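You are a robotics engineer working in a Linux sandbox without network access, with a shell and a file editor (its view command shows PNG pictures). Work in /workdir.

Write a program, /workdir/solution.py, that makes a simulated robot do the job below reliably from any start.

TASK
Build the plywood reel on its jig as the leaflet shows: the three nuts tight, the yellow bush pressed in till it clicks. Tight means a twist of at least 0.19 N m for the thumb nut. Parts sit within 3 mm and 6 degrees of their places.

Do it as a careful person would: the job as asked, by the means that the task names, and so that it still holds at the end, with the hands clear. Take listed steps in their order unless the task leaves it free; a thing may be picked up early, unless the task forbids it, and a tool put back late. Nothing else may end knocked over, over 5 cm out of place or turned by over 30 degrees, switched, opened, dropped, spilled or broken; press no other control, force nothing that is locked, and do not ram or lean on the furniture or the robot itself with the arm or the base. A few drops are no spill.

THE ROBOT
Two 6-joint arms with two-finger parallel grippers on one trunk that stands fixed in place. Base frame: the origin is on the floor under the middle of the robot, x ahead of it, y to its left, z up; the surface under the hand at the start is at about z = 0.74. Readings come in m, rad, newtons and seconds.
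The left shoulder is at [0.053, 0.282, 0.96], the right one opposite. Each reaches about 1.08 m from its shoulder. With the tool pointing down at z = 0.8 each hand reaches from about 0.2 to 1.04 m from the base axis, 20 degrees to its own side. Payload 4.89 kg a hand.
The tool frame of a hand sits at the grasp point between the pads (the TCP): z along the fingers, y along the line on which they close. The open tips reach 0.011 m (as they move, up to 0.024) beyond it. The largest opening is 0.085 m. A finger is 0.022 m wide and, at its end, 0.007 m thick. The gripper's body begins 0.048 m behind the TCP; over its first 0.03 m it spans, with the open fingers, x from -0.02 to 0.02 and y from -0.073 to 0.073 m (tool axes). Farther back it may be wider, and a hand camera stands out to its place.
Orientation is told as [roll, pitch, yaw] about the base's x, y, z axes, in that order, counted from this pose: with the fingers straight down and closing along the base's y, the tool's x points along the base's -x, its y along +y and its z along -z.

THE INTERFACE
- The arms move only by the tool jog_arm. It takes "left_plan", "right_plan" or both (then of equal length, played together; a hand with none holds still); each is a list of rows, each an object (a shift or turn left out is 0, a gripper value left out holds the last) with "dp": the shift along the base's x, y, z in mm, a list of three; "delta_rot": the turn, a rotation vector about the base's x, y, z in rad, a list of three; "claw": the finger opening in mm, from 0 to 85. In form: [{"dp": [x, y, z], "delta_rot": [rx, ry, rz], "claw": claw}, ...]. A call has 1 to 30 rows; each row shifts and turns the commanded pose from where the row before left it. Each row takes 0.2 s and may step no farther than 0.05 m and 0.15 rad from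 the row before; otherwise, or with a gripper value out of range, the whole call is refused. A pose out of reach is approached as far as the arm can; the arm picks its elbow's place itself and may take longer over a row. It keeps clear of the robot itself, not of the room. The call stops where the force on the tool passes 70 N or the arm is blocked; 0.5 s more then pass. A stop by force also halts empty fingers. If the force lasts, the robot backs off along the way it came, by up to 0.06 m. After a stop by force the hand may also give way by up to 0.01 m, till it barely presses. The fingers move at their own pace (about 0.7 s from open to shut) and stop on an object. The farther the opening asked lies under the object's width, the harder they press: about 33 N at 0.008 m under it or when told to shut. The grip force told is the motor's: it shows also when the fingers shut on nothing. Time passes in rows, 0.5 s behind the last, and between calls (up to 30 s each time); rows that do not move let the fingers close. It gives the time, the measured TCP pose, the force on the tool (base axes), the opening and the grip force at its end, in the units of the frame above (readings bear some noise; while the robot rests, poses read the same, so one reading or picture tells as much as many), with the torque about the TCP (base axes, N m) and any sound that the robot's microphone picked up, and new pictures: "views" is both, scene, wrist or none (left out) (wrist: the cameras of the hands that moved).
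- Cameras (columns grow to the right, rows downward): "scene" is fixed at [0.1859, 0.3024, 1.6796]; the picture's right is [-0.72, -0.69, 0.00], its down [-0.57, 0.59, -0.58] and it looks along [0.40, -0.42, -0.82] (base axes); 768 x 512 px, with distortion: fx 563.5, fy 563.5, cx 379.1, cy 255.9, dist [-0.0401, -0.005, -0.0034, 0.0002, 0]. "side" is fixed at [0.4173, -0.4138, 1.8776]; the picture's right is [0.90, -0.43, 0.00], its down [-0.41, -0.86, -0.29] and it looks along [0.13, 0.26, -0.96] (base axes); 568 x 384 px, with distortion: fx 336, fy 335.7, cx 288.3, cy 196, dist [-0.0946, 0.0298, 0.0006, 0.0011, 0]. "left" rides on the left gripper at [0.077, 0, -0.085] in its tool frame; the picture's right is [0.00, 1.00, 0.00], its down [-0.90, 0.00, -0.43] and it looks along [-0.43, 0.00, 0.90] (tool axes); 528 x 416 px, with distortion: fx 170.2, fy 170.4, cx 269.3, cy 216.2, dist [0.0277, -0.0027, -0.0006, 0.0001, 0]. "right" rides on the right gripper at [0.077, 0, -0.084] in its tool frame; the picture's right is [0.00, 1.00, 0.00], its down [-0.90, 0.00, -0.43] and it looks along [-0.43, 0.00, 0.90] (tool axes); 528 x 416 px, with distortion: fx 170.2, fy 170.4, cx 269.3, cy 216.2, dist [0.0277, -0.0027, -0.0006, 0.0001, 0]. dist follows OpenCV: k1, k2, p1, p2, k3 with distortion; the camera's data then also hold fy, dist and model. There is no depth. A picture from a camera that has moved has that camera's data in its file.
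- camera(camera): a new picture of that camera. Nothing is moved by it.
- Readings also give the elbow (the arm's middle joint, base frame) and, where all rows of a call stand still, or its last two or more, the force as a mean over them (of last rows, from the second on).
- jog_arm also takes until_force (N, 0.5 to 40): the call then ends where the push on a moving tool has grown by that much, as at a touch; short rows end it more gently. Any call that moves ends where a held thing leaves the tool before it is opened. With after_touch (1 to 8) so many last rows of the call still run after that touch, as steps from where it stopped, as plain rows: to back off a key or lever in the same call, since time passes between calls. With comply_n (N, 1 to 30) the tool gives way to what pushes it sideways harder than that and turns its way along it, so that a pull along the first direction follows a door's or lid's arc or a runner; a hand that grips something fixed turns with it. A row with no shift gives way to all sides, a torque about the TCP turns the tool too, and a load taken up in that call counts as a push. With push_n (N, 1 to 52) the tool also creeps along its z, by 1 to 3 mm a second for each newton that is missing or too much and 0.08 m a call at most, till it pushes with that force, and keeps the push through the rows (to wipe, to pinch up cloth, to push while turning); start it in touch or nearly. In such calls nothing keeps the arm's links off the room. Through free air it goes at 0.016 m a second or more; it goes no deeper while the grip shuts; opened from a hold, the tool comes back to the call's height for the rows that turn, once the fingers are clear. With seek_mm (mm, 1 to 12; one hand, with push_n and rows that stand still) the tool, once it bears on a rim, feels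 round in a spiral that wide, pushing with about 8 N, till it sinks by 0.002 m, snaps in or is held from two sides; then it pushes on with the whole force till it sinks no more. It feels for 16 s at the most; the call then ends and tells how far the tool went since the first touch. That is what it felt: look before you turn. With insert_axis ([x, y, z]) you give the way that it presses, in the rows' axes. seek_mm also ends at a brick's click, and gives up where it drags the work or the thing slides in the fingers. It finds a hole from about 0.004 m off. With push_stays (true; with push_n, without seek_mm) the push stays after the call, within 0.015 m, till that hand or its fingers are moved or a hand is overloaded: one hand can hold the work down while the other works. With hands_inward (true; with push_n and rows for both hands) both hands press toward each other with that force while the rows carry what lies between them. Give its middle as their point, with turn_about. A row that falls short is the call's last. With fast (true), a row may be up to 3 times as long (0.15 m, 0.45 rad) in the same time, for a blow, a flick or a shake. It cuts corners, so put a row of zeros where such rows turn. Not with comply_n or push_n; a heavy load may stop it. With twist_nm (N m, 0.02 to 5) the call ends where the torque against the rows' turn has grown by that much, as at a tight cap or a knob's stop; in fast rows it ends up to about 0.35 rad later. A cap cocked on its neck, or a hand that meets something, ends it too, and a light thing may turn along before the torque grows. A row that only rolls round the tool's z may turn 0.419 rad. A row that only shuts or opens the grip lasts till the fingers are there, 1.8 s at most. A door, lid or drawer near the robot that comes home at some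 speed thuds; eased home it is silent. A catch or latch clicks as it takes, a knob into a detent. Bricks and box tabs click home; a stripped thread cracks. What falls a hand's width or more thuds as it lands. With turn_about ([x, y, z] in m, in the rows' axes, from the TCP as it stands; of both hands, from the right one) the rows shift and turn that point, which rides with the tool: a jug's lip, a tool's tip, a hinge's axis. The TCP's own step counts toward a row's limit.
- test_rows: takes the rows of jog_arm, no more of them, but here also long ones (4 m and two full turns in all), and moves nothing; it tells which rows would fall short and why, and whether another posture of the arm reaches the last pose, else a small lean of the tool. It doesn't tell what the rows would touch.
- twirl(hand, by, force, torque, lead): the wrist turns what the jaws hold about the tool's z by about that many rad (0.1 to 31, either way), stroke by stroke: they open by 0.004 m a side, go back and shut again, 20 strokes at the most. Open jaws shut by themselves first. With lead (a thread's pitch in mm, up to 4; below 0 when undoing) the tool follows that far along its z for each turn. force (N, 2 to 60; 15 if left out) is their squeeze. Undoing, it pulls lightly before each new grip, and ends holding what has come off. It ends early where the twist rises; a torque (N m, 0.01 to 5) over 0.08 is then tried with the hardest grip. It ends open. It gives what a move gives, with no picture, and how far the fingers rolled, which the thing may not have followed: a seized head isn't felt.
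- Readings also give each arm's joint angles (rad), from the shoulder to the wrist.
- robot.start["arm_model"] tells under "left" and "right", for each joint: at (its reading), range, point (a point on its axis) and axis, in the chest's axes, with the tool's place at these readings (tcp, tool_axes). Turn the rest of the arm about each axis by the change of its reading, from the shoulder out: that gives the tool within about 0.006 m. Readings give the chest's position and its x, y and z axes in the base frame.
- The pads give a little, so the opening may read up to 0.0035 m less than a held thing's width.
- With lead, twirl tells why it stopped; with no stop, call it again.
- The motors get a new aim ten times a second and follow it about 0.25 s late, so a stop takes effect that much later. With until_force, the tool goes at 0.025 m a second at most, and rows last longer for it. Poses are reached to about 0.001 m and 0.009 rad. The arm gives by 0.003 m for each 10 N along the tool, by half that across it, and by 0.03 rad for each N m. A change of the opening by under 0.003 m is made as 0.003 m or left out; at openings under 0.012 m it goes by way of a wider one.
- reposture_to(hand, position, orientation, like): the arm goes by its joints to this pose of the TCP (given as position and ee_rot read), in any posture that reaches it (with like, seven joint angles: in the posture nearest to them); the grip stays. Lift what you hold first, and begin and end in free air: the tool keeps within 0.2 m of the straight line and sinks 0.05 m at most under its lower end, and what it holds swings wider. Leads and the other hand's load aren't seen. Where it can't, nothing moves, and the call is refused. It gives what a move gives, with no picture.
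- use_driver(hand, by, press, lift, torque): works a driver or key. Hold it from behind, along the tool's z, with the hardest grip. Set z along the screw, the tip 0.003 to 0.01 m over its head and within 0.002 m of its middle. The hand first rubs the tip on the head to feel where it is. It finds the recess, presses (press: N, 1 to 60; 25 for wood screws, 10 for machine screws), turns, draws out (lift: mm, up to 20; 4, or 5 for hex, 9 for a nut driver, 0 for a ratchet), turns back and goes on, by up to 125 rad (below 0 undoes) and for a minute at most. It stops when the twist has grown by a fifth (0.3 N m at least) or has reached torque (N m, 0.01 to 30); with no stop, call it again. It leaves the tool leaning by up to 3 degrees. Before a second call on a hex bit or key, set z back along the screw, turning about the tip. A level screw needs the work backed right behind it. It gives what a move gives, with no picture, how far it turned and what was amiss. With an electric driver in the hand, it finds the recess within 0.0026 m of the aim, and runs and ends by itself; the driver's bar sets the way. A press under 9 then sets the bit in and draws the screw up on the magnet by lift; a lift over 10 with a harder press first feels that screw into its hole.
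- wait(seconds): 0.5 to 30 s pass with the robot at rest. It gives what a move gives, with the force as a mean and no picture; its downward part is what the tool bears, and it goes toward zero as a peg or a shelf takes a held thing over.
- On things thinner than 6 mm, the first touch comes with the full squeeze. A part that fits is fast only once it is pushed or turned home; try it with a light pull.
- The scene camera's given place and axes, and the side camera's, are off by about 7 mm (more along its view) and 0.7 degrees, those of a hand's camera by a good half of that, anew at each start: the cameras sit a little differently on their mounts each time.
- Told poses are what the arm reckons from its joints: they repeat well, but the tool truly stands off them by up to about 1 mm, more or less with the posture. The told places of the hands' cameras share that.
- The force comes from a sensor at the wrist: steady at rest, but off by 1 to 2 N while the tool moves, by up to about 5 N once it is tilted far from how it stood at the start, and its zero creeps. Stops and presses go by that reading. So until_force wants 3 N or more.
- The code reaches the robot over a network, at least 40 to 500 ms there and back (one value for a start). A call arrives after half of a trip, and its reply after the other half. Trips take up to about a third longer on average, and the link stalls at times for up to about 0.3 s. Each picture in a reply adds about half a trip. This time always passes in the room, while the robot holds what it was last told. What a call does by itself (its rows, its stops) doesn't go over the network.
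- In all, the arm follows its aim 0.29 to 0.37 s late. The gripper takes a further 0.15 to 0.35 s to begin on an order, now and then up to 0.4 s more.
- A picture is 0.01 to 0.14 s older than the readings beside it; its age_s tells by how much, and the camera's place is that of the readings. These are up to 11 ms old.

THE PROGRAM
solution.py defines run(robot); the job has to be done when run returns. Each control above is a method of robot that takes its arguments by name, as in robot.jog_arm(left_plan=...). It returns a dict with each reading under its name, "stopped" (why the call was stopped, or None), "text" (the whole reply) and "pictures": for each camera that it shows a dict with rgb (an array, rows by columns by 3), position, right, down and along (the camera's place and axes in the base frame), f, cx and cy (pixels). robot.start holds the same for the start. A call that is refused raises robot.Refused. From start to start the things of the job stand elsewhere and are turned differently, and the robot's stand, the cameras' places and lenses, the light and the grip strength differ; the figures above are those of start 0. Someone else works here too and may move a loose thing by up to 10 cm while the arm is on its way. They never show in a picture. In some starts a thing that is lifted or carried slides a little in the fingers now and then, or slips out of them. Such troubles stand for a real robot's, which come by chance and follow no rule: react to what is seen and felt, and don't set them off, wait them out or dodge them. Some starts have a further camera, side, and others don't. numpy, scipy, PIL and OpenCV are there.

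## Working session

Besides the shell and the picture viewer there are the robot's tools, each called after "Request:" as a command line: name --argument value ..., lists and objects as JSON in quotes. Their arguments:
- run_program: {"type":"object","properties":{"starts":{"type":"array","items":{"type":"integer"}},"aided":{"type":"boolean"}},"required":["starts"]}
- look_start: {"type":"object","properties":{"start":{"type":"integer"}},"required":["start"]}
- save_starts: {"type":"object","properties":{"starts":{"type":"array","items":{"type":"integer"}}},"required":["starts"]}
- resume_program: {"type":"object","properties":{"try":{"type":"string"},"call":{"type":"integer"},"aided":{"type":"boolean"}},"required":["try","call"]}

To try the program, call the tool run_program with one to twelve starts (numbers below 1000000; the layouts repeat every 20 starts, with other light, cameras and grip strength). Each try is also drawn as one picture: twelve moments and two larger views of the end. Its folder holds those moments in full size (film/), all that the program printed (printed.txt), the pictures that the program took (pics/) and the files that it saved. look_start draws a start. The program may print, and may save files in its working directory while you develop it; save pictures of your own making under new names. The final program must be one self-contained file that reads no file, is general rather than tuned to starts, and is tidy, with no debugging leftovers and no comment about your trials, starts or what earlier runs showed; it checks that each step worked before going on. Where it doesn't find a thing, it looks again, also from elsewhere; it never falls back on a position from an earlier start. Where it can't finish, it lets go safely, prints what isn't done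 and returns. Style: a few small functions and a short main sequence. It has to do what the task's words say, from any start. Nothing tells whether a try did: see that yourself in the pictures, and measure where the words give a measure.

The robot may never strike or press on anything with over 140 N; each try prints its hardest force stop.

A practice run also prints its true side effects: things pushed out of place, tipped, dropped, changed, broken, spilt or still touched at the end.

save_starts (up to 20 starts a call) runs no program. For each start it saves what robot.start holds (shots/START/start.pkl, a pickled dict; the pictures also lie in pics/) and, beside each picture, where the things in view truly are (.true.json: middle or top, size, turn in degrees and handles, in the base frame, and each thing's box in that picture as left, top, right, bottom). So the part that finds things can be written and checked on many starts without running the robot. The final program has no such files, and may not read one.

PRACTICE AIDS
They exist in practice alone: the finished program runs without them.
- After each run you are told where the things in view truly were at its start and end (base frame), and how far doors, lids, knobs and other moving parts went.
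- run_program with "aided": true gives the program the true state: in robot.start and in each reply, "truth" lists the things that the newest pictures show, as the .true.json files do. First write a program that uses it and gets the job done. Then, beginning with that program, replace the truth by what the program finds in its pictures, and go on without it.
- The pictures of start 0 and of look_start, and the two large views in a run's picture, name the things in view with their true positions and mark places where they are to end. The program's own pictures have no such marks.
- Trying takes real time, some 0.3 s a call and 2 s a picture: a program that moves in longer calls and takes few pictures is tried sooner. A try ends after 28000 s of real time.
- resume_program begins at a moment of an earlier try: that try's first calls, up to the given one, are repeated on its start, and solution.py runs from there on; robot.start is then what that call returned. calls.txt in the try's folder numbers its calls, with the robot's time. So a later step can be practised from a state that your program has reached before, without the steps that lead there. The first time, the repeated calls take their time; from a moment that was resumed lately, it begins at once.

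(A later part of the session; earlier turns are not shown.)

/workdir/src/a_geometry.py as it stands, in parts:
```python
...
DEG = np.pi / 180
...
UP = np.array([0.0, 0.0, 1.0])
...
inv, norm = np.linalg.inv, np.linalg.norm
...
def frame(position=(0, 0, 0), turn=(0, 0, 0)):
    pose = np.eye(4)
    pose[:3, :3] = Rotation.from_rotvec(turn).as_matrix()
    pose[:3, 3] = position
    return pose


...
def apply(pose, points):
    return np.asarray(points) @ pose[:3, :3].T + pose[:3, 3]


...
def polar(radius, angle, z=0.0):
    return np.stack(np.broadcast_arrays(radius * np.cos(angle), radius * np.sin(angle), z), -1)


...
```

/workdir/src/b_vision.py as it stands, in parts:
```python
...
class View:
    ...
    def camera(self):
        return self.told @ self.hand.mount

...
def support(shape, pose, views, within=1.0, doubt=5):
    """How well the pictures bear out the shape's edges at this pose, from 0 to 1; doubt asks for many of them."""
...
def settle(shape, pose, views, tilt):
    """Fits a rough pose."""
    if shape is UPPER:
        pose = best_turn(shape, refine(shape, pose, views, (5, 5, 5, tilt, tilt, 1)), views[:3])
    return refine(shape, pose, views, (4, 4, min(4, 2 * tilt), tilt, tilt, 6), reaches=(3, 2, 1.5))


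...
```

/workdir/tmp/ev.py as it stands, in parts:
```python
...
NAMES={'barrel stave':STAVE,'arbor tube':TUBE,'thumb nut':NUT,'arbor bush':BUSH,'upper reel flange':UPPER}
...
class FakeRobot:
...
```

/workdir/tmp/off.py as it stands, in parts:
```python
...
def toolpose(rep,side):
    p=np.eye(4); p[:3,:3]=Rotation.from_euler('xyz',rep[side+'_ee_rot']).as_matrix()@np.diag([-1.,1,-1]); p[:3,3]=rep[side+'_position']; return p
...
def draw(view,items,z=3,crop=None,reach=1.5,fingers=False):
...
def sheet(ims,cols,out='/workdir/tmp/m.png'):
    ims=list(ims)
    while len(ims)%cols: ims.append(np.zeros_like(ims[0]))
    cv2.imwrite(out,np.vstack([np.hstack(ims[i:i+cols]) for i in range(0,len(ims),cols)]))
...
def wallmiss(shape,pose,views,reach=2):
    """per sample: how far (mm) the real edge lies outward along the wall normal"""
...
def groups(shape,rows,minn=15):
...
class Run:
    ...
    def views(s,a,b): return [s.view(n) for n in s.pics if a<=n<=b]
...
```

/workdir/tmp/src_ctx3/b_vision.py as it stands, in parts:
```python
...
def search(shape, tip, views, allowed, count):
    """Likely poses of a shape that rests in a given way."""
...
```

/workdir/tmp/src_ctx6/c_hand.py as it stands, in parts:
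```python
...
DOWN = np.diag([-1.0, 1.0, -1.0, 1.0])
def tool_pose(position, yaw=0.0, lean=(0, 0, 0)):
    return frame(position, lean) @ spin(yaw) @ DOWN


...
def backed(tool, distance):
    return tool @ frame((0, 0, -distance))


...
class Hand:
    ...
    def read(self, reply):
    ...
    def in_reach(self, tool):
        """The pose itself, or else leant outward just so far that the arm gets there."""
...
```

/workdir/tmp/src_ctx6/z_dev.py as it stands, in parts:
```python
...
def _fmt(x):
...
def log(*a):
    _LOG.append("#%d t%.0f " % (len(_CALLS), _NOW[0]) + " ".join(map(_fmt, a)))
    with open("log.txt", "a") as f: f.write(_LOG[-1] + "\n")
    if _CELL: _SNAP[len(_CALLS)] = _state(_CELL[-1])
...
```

View /workdir/tmp/m.png

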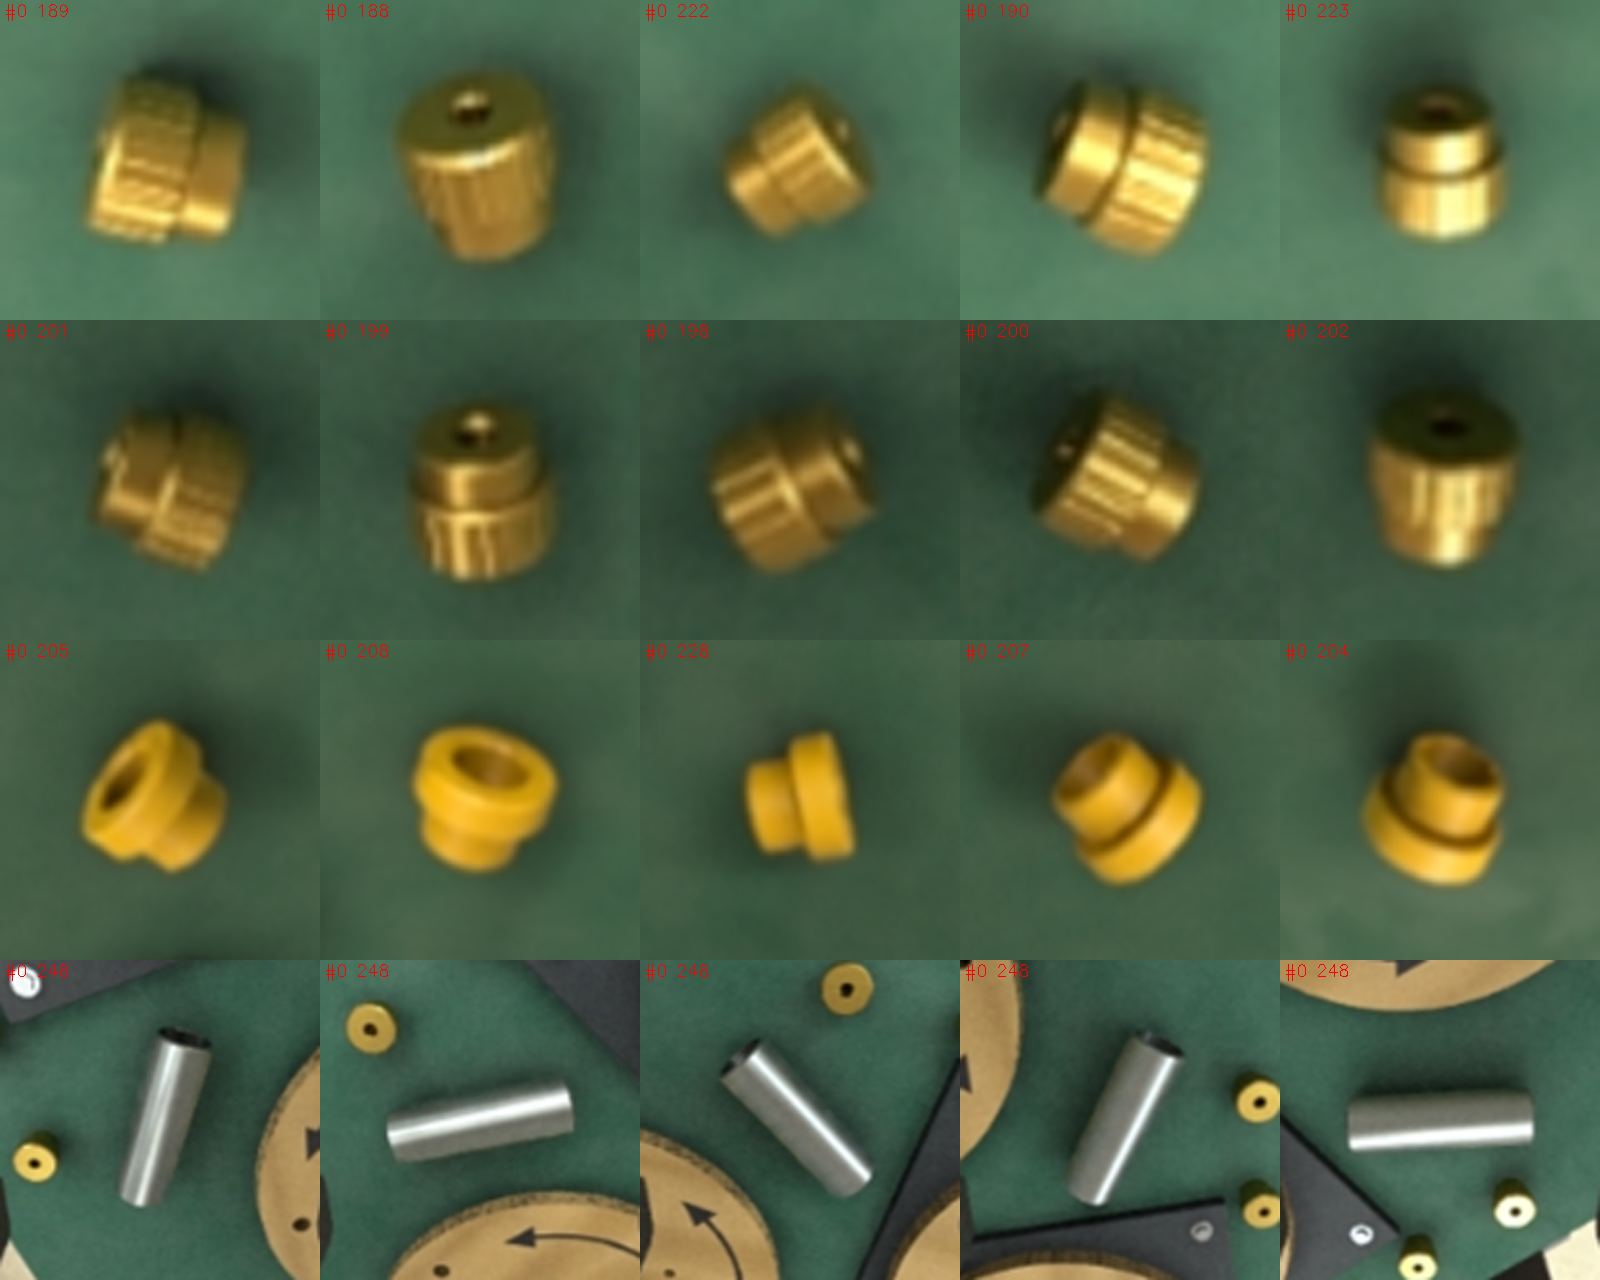

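```bash
cd /workdir; cat > tmp/lay.py <<'E'
# dataset of lying round parts from run 021: (name, shape, views of the last circle + survey, truth)
exec(open('/workdir/tmp/j.py').read())
def lay_cases(runs=('021_start124','021_start125','021_start126','021_start127')):
    out=[]
    for name in runs:
        R=Run(name); fits=[]
        for l in open(f'runs/{name}/log.txt'):
            m=re.search(r'#(\d+) t\d+ best fit (\w+) \[(.*?)\]',l)
            if m: fits.append((int(m[1]),m[2],np.array(m[3].split(),float)))
        for (a,s,p),(b,s2,p2) in zip(fits[::2],fits[1::2]):
            T=[t for t in R.calls[b-1][2]['truth'] if NAMES.get(t['name']) is SH[s]]
            if not T: continue
            t=min(T,key=lambda t:norm(p2-t['centre']))
            if norm(p2-t['centre'])<.03 and t['tilt']>20 and s!='stave': out.append((name,R,a,b,SH[s],t))
    return out
def true_poses(shape,t):
    return [frame(t['centre'],(t['yaw']+d)*DEG*UP)@frame(turn=(0,t['tilt']*DEG,0))@frame(-shape.middle) for d in range(0,360,30)]
E
cat > tmp/x1.py <<'E'
exec(open('/workdir/tmp/lay.py').read())
C=lay_cases(); seen=set(); ims=[]
for name,R,a,b,shape,t in C:
    key=(name,shape.name,tuple(np.round(t['centre'],2)))
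    if key in seen: continue
    seen.add(key)
    V=R.views(a+1,b)
    fits=[settle(shape,settle(shape,p,V,8),V,8) for p in true_poses(shape,t)]
    fits=[p for p in fits if abs(p[2,2])<.25]
    if not fits: print(name,b,shape.name,'none'); continue
    p=max(fits,key=lambda p:support(shape,p,V))
    print(name,b,shape.name,t['centre'],t['yaw'],'fit',(apply(p,shape.middle)-t['centre'])*1000,'az %.0f tilt %.0f q %.2f dist %.2f'%(np.degrees(np.arctan2(p[1,2],p[0,2])),np.degrees(np.arccos(p[2,2])),support(shape,p,V),norm(V[0].camera[:3,3]-t['centre'])))
    if (name[-3:],b) in (('124',419),('125',375),('125',793),('126',856)):
        groups(shape,wallmiss(shape,p,V,3),8); ims+=[draw(v,[(shape,p)],8,320) for v in V]
sheet(ims,5)
E
python3 tmp/x1.py 2>&1 | sed 's/np.float64//g'
```

```text
021_start124 104 nut [1.14, -0.451, 0.753] 95.0 fit [0. 0. 0.] az 95 tilt 90 q 0.00 dist 0.28
021_start124 419 nut [0.595, 0.5, 0.752] -134.0 fit [ 0.71 -0.8   0.53] az 136 tilt 92 q 0.71 dist 0.19
    ('arc', (3.3), (0.0)) 22 dr(med) 1.92 dr,dz [ 0.73 -1.35]
    ('arc', (3.3), (21.0)) 24 dr(med) 1.56 dr,dz [1.14 0.13]
    ('arc', (9.8), (0.0)) 71 dr(med) 0.00 dr,dz [0.24 0.34]
    ('arc', (12.2), (9.5)) 63 dr(med) 0.08 dr,dz [ 0.12 -0.22]
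    ('arc', (12.2), (21.0)) 75 dr(med) -0.30 dr,dz [-0.27 -0.03]
    ('sm', (9.8), 0) 38 dr(med) 0.03 dr,dz [0.11 0.  ]
    ('sm', (12.2), 0) 54 dr(med) 0.24 dr,dz [ 0.33 -0.  ]
021_start124 1116 tube [1.001, 0.411, 0.756] 22.0 fit [-0.01 -1.43 -0.45] az 112 tilt 90 q 0.73 dist 0.25
021_start125 119 nut [1.002, -0.445, 0.752] -84.0 fit [ 0.01 -0.63 -0.01] az -176 tilt 88 q 0.73 dist 0.20
021_start125 375 nut [0.64, -0.536, 0.753] -160.0 fit [-0.04  0.41 -1.17] az -71 tilt 88 q 0.70 dist 0.20
    ('arc', (3.3), (0.0)) 25 dr(med) 1.20 dr,dz [ 0.89 -0.89]
    ('arc', (3.3), (21.0)) 25 dr(med) 0.01 dr,dz [ 0.32 -0.35]
    ('arc', (9.8), (0.0)) 68 dr(med) 0.06 dr,dz [0.45 0.57]
    ('arc', (12.2), (9.5)) 72 dr(med) -0.60 dr,dz [-0.33 -0.35]
    ('arc', (12.2), (21.0)) 91 dr(med) -0.16 dr,dz [-0.1  -0.04]
    ('sm', (9.8), 0) 36 dr(med) 0.16 dr,dz [0.33 0.  ]
    ('sm', (12.2), 0) 58 dr(med) -0.01 dr,dz [0.15 0.  ]
021_start125 793 bush [0.864, 0.413, 0.758] 13.0 fit [-0.18 -0.47  0.23] az 102 tilt 93 q 0.80 dist 0.20
    ('arc', (10.2), (0.0)) 56 dr(med) -1.42 dr,dz [-1.45  0.09]
    ('arc', (10.2), (25.0)) 48 dr(med) -0.87 dr,dz [-0.37 -1.35]
    ('arc', (13.0), (0.0)) 99 dr(med) -0.96 dr,dz [-0.8   0.13]
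    ('arc', (17.8), (14.0)) 88 dr(med) -0.36 dr,dz [-0.34 -0.12]
    ('arc', (17.8), (25.0)) 99 dr(med) -0.78 dr,dz [-0.45 -0.42]
    ('sm', (13.0), 0) 50 dr(med) -0.09 dr,dz [-0.03 -0.  ]
    ('sm', (17.8), 0) 50 dr(med) -0.00 dr,dz [ 0.05 -0.  ]
021_start126 140 nut [1.005, -0.269, 0.753] -7.0 fit [-0.27 -2.06 -0.55] az 82 tilt 90 q 0.65 dist 0.20
021_start126 715 bush [1.089, -0.307, 0.758] 117.0 fit [-1.01 -1.41  1.42] az -152 tilt 91 q 0.73 dist 0.25
021_start126 856 tube [0.595, -0.266, 0.756] 145.0 fit [-0.59 -1.03 -1.02] az 55 tilt 91 q 0.63 dist 0.25
    ('arc', (13.4), (0.0)) 24 dr(med) -1.15 dr,dz [-0.68 -0.11]
    ('arc', (13.4), (99.0)) 15 dr(med) -1.07 dr,dz [-1.   -0.49]
    ('arc', (16.0), (0.0)) 53 dr(med) -0.80 dr,dz [-0.7  -0.14]
    ('arc', (16.0), (99.0)) 53 dr(med) -0.82 dr,dz [-0.67 -0.28]
    ('sm', (16.0), 0) 146 dr(med) -0.36 dr,dz [-0.23  0.  ]
021_start127 102 nut [0.999, 0.275, 0.753] -130.0 fit [-0.32 -0.16  0.4 ] az 138 tilt 89 q 0.79 dist 0.20
021_start127 637 nut [0.638, -0.401, 0.753] -25.0 fit [ 0.12  0.48 -0.41] az -116 tilt 91 q 0.74 dist 0.18
```

View /workdir/tmp/m.png

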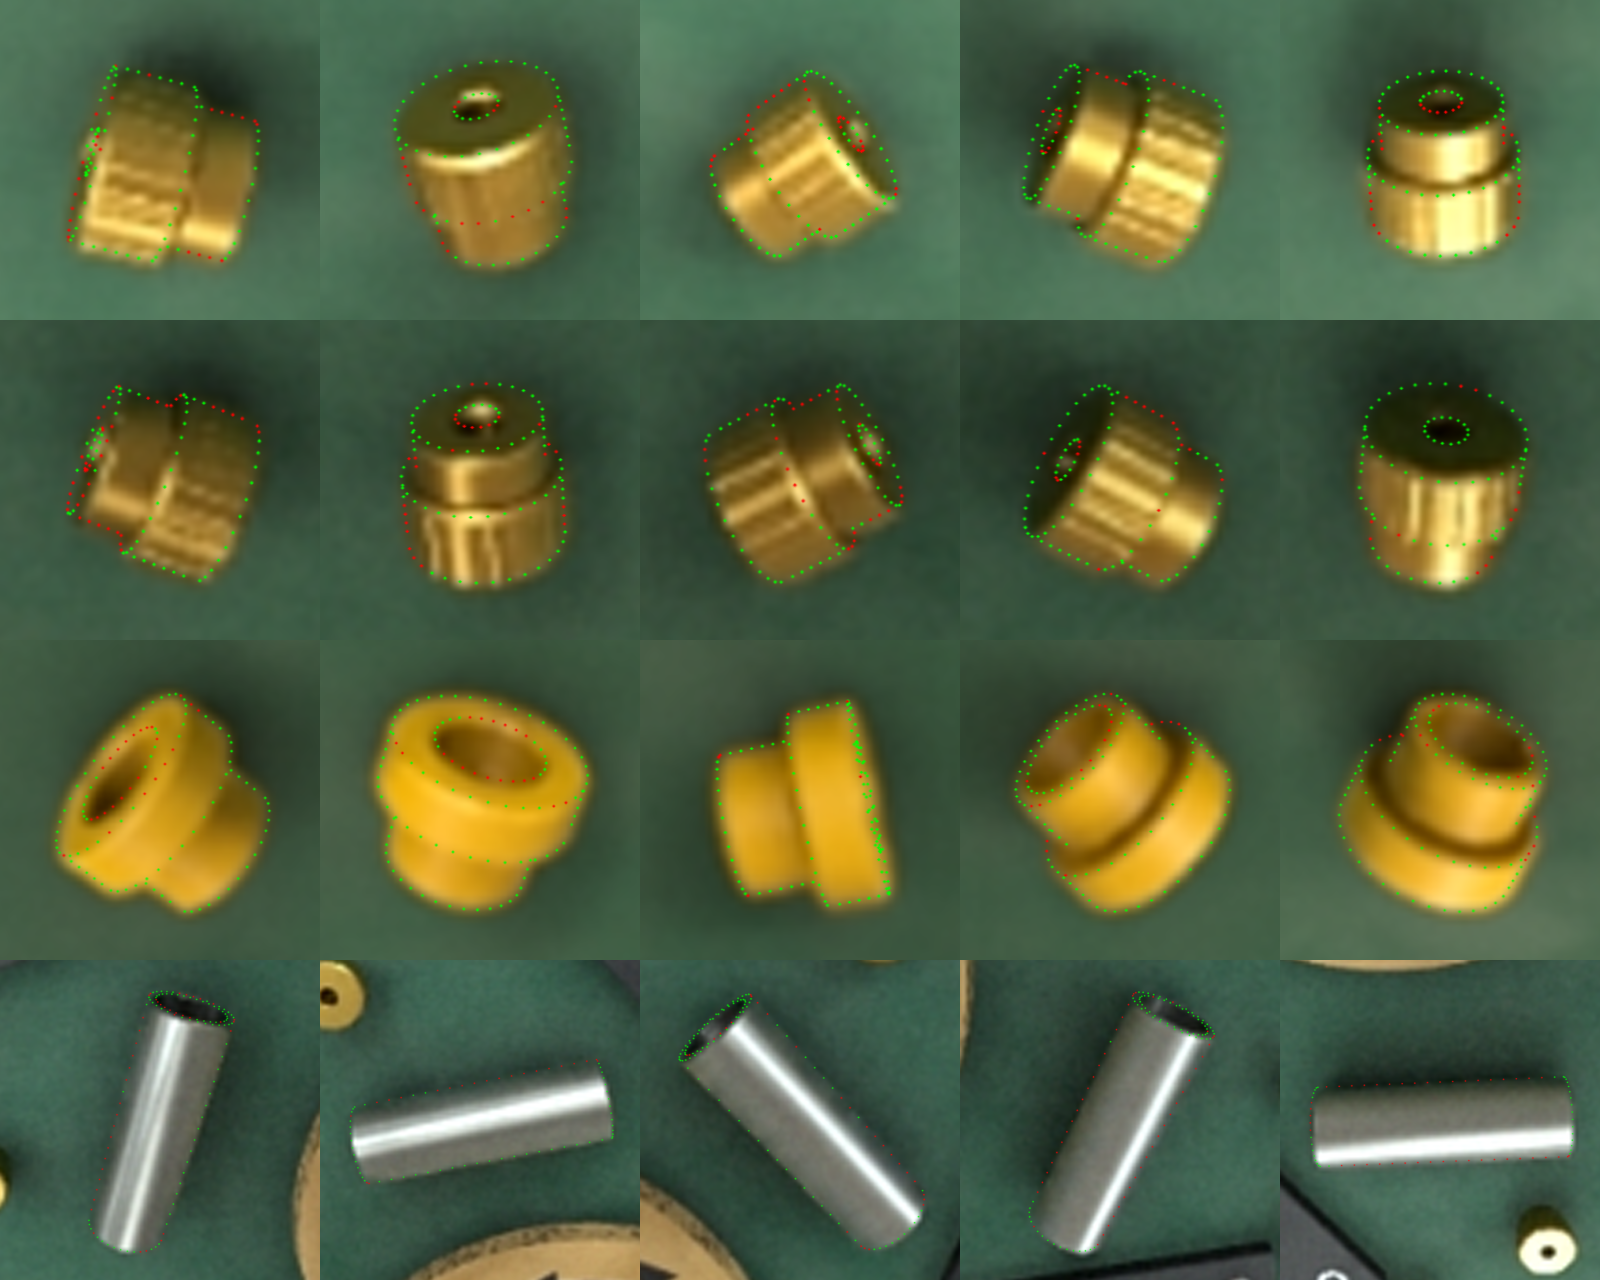

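```bash
cd /workdir; grep -v -E "still there|found" runs/021_start127/log.txt | cut -c1-170 | grep -v "best fit" | tail -62; echo; sed -n '/^#460/,/^#467/p' runs/021_start125/log.txt | cut -c1-170;  sed -n '/^#619/,/^#635/p' runs/021_start124/log.txt | grep -v still | cut -c1-170; sed -n '/^#675/,/^#685/p' runs/021_start125/log.txt | cut -c1-170
```

```text
#406 t1137 pick left nut 6.60 24.50 <998.9 275.0 768.4|-6.9 -21.7 -34.8> <592.3 365.0 770.0|-0.0 -30.0 0.0>
#409 t1168 confirm nut <0.7 -0.2 -0.6|-0.7 -0.4 0.0> 0.54
#412 t1172 confirm nut <0.5 -0.2 0.5|-1.3 -0.5 0.1> 0.40
#412 t1172 RETRY the nut is not where it was
#524 t1461 STATE nut [0.998 0.276 0.752] 100.09 ((1.00 0.28 0.75) 90) 0
#524 t1461 plan_move nut [0.998 0.276 0.752] 20 0
#524 t1461 pick left nut 7.03 24.50 <998.4 275.5 769.8|-24.4 8.7 138.7> <597.7 365.0 770.0|0.0 30.0 -0.0>
#527 t1488 confirm nut <-0.5 -0.4 -0.7|-0.2 0.2 0.0> 0.46
#530 t1492 confirm nut <0.1 0.9 -0.6|0.1 -0.1 -0.0> 0.46
#531 t1493 gripped nut left 24.40 <0.0 -0.2 1.0|-0.0 0.2 -0.1> 2.22
#534 t1502 in hand nut <-1.5 -0.1 1.5|-0.0 -1.3 0.0> 0.54 0.49 [-1.5 1.5]
#535 t1504 set down True <-1.0 -0.3 -0.2|0.3 -0.3 0.1>
#538 t1508 confirm nut <-0.1 -0.4 -3.6|-0.1 0.3 0.0> 0.62
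#538 t1508 LAY stave <877.1 271.6 814.8|-79.5 62.1 79.5>
#538 t1508 pick left stave 8.10 70.70 <609.7 194.6 811.3|-0.1 -60.2 0.0> <860.2 339.1 761.4|-27.2 21.2 101.4>
#542 t1533 confirm stave <-5.9 -2.8 1.8|0.0 -0.0 1.5> 0.49
#545 t1537 confirm stave <0.8 0.8 -0.2|-0.0 0.0 -0.8> 0.45
#545 t1537 RETRY outer the stave is not where it was
#583 t1639 LAY nut <644.4 -390.5 752.2|-25.2 -113.4 113.4>
#583 t1639 pick right nut 8.69 24.50 <759.2 -321.0 768.0|35.1 35.2 -84.8> <632.5 -416.2 768.2|25.5 -40.0 61.5>
#588 t1681 confirm nut <0.6 0.2 -0.3|-0.0 0.0 0.0> 0.79
#591 t1685 confirm nut <-0.1 0.8 -1.1|0.0 -0.0 -0.0> 0.78
#592 t1687 gripped nut right 24.80 <-0.3 -1.6 -1.6|0.1 -0.1 0.1> 2.15
#596 t1696 in hand nut <-1.1 0.3 -1.4|0.0 -0.3 0.0> 0.76 0.57 [-1.5 0.0]
#597 t1698 set down True <0.2 -0.4 0.2|0.1 0.1 -0.0>
#600 t1702 confirm nut <1.1 0.3 1.7|-0.2 0.4 0.0> 0.72
#711 t1990 STATE nut [0.599 0.365 0.752] 89.68 ((0.59 0.36 0.75) 90) 0
#711 t1990 plan_move nut [0.599 0.365 0.752] 72 41
#711 t1990 pick left nut 6.81 24.50 <580.9 364.6 768.2|-0.0 -44.7 -0.1> <611.0 365.0 768.3|0.0 45.0 0.0>
#715 t2024 short <-70.8 -0.1 -70.7|2.2 -30.7 -2.2> 4.08 (left hand out of reach, approached as far as the arm can: row 11 (row 11: joint 4 at its end (1 is at the shoulde
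#716 t2025 short <-69.9 0.1 -67.3|2.2 -30.7 -2.3> 4.04 (left hand out of reach, approached as far as the arm can: row 1 (row 1: joint 4 at its end (1 is at the shoulder);
#716 t2025 RETRY the left arm did not get where it was sent
#717 t2026 short <-1.1 0.0 39.6|0.0 -0.0 -0.0> 3.96 (left hand out of reach, approached as far as the arm can: row 1 (row 1: joint 4 at its end (1 is at the shoulder); sh
#718 t2027 short <-1.9 -0.8 40.3|0.0 -0.0 -0.0> 3.91 (left hand out of reach, approached as far as the arm can: row 1 (row 1: joint 4 at its end (1 is at the shoulder); s
#718 t2027 RETRY outer the left arm did not get where it was sent
#719 t2028 short <-1.5 0.2 40.7|0.1 -0.4 -0.3> 3.87 (left hand out of reach, approached as far as the arm can: row 1 (row 1: joint 4 at its end (1 is at the shoulder); sh
#720 t2029 short <-1.5 0.3 40.8|0.2 -0.4 -0.3> 3.80 (left hand out of reach, approached as far as the arm can: row 1 (row 1: joint 4 at its end (1 is at the shoulder); sh
#720 t2029 CRASH self.side} arm did not get where it was sent")
<run_path>.Retry: the left arm did not get where it was sent

During handling of the above exception, another exception occurred:

Traceback (most recent call last):
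  File "solution.py", line 1492, in run
    (_dev if "_dev" in globals() else _run)(_Spy(robot))
    ~~~~~~~~~~~~~~~~~~~~~~~~~~~~~~~~~~~~~~~^^^^^^^^^^^^^
  File "solution.py", line 1546, in _dev
    recover(cell, e)
    ~~~~~~~^^^^^^^^^
  File "solution.py", line 1397, in recover
    let_go(hand)
    ~~~~~~^^^^^^
  File "solution.py", line 1384, in let_go
    release(hand)
    ~~~~~~~^^^^^^
  File "solution.py", line 1200, in release
    hand.move(backed(hand.pose, back))
    ~~~~~~~~~^^^^^^^^^^^^^^^^^^^^^^^^^
  File "solution.py", line 618, in move
    raise Retry(f"the {self.side} arm did not get where it was sent")
<run_path>.Retry: the left arm did not get where it was sent


#460 t1560 best fit nut [0.998 -0.446 0.752] 102.39 0.35 0.54
#460 t1560 STATE nut [0.640 -0.535 0.752] 87.75 ((0.64 -0.54 0.75) 90) 1
#460 t1560 plan_move nut [0.640 -0.535 0.752] 75 29
#460 t1560 pick right nut 8.08 24.50 <645.7 -551.7 768.4|26.3 37.1 -67.2> <624.0 -490.0 768.3|-0.0 -45.0 -0.0>
#464 t1596 confirm nut <-0.2 -0.9 -0.1|-0.1 0.5 -0.0> 0.55
#467 t1601 confirm nut <-0.2 1.9 -0.2|0.4 -0.1 0.0> 0.44
#619 t1853 best fit nut [1.139 -0.451 0.748] 58.06 0.44 0.76
#619 t1853 STATE nut [0.595 0.500 0.752] 95.54 ((0.59 0.50 0.75) 90) 0
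#619 t1853 plan_move nut [0.595 0.500 0.752] 58 0
#619 t1853 pick left nut 3.74 24.50 <597.3 496.9 770.1|2.2 5.2 -45.9> <596.9 500.0 770.8|-0.0 -0.0 0.0>
#624 t1889 confirm nut <-0.4 -1.2 0.7|0.1 0.0 -0.0> 0.54
#627 t1893 confirm nut <0.2 0.1 0.0|-0.1 -0.7 -0.0> 0.49
#628 t1895 gripped nut left 24.80 <0.2 0.5 0.2|0.1 -0.7 -0.4> 3.41
#631 t1900 in hand nut <-1.6 0.0 1.9|-0.0 1.6 -0.0> 0.49 0.49 [0.0 0.0]
#632 t1903 set down True <-1.1 -0.2 -0.0|-0.2 0.0 -0.2>
#635 t1907 confirm nut <0.1 -0.4 0.2|-0.1 -0.1 -0.0> 0.33
#675 t2249 best fit stave [0.955 0.412 0.749] 89.88 0.69 0.87
#675 t2249 STATE stave [0.955 0.412 0.749] 89.88 ((0.95 0.41 0.75) 90) 0
#675 t2249 plan_move stave [0.955 0.412 0.749] 98 21
#675 t2249 pick left stave 9.24 70.70 <952.9 436.4 760.0|-33.1 -36.4 -78.9> <651.5 455.0 814.0|0.0 45.0 0.0>
#679 t2285 confirm stave <1.2 0.0 1.3|0.1 -0.6 0.2> 0.77
#682 t2290 confirm stave <0.4 -0.4 -0.6|-0.1 0.0 -0.1> 0.82
#683 t2293 gripped stave left 70.80 <-0.7 -0.3 0.6|-0.1 -0.1 0.1> 4.66
#685 t2298 RETRY the stave slipped out of the fingers
```

```bash
cd /workdir; cat > tmp/x1.py <<'E'
exec(open('/workdir/tmp/j.py').read())
R=Run('021_start127'); h=Hand(FakeRobot,'left')
def inner(h,tool):
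    wrist = tool[:3, 3] - 0.242 * tool[:3, 2] - h.shoulder
    radius = max(np.hypot(*wrist[:2]), 0.14)
    azimuth = np.arctan2(wrist[1], wrist[0]) + h.sign * np.arcsin(0.134 / radius)
    across = polar(1, azimuth + np.pi / 2)
    link = np.cross(tool[:3, 2], across); n=norm(link); link/=n
    joint = wrist - 0.1 * link
    return radius,n,np.hypot(joint @ polar(1, azimuth), joint[2]),joint @ polar(1, azimuth), joint[2]
for n in range(711,721):
    name,kw,rep=R.calls[n-1]; t=toolpose(rep,'left')
    print(n,len(kw.get('left_plan',[])),_fmt(t@DOWN),rep['left_joint angles'],np.round(inner(h,t),3))
print([l for l in R.calls[714][2]['text'].splitlines() if 'reach' in l])
print(FakeRobot.start['arm_model']['left']['range'])
tool=tool_pose((.5809,.3646,.7682),0,(0,-44.7*DEG,0))
for b in (0,.012,.04,.06): print(b,np.round(inner(h,backed(tool,b)),3),_fmt(h.in_reach(backed(tool,b))@DOWN))
E
python3 tmp/x1.py
```

```text
711 0 <419.1 549.6 1060.2|-0.3 0.1 0.1> [-0.707, -0.307, 0.0, 2.039, 1.726, 1.569, -0.705] [0.38 1.   0.43 0.26 0.34]
712 0 <419.1 549.5 1060.2|-0.3 0.1 0.1> [-0.707, -0.307, 0.0, 2.039, 1.726, 1.569, -0.705] [0.38 1.   0.43 0.26 0.34]
713 0 <419.2 549.4 1060.3|-0.3 0.1 0.1> [-0.707, -0.307, 0.0, 2.039, 1.726, 1.569, -0.705] [0.38 1.   0.43 0.26 0.34]
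714 7 <559.2 363.5 1060.3|0.5 -44.4 -0.2> [-0.237, -0.23, 0.0, 2.365, 2.897, 1.412, -0.178] [0.34 0.99 0.31 0.23 0.2 ]
715 17 <558.9 364.6 891.1|-3.2 -75.4 1.2> [-0.339, 0.888, 0.0, 2.573, 4.76, 1.215, -0.042] [ 0.27  0.94  0.23  0.21 -0.1 ]
716 7 <560.6 364.8 888.1|-3.2 -75.4 1.3> [-0.339, 0.901, 0.0, 2.566, 4.765, 1.215, -0.042] [ 0.27  0.94  0.23  0.21 -0.11]
717 8 <560.5 364.9 889.3|-3.2 -75.4 1.3> [-0.339, 0.895, 0.0, 2.566, 4.761, 1.215, -0.042] [ 0.27  0.94  0.23  0.21 -0.11]
718 8 <561.4 364.1 889.9|-3.2 -75.4 1.3> [-0.335, 0.89, 0.0, 2.566, 4.754, 1.218, -0.04] [ 0.27  0.94  0.23  0.21 -0.11]
719 8 <562.5 364.4 891.2|-3.4 -75.7 1.5> [-0.337, 0.892, 0.0, 2.56, 4.758, 1.215, -0.033] [ 0.27  0.94  0.24  0.21 -0.11]
720 8 <562.5 364.4 891.1|-3.5 -75.7 1.4> [-0.337, 0.892, 0.0, 2.56, 4.758, 1.215, -0.033] [ 0.27  0.94  0.24  0.21 -0.11]
['left hand out of reach, approached as far as the arm can: row 11 (row 11: joint 4 at its end (1 is at the shoulder); short by 0.003 m and 0.07 rad)']
[[-2.96706, 2.96706], [-1.65806, 1.95477], [0.0, 0.0], [0.03491, 2.86234], [-1.15192, 4.76475], [-2.96706, 2.96706], [-3.05433, 3.05433]]
0 [ 0.35  0.99  0.27  0.26 -0.09] <580.9 364.6 768.2|0.0 -44.7 0.0>
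0.012 [ 0.35  0.99  0.26  0.25 -0.08] <572.5 364.6 776.7|0.0 -44.7 0.0>
0.04 [ 0.33  0.98  0.23  0.23 -0.06] <552.8 364.6 796.6|-1.7 -60.6 0.7>
0.06 [ 0.31  0.98  0.22  0.21 -0.05] <538.7 364.6 810.8|-2.8 -69.7 1.2>
```

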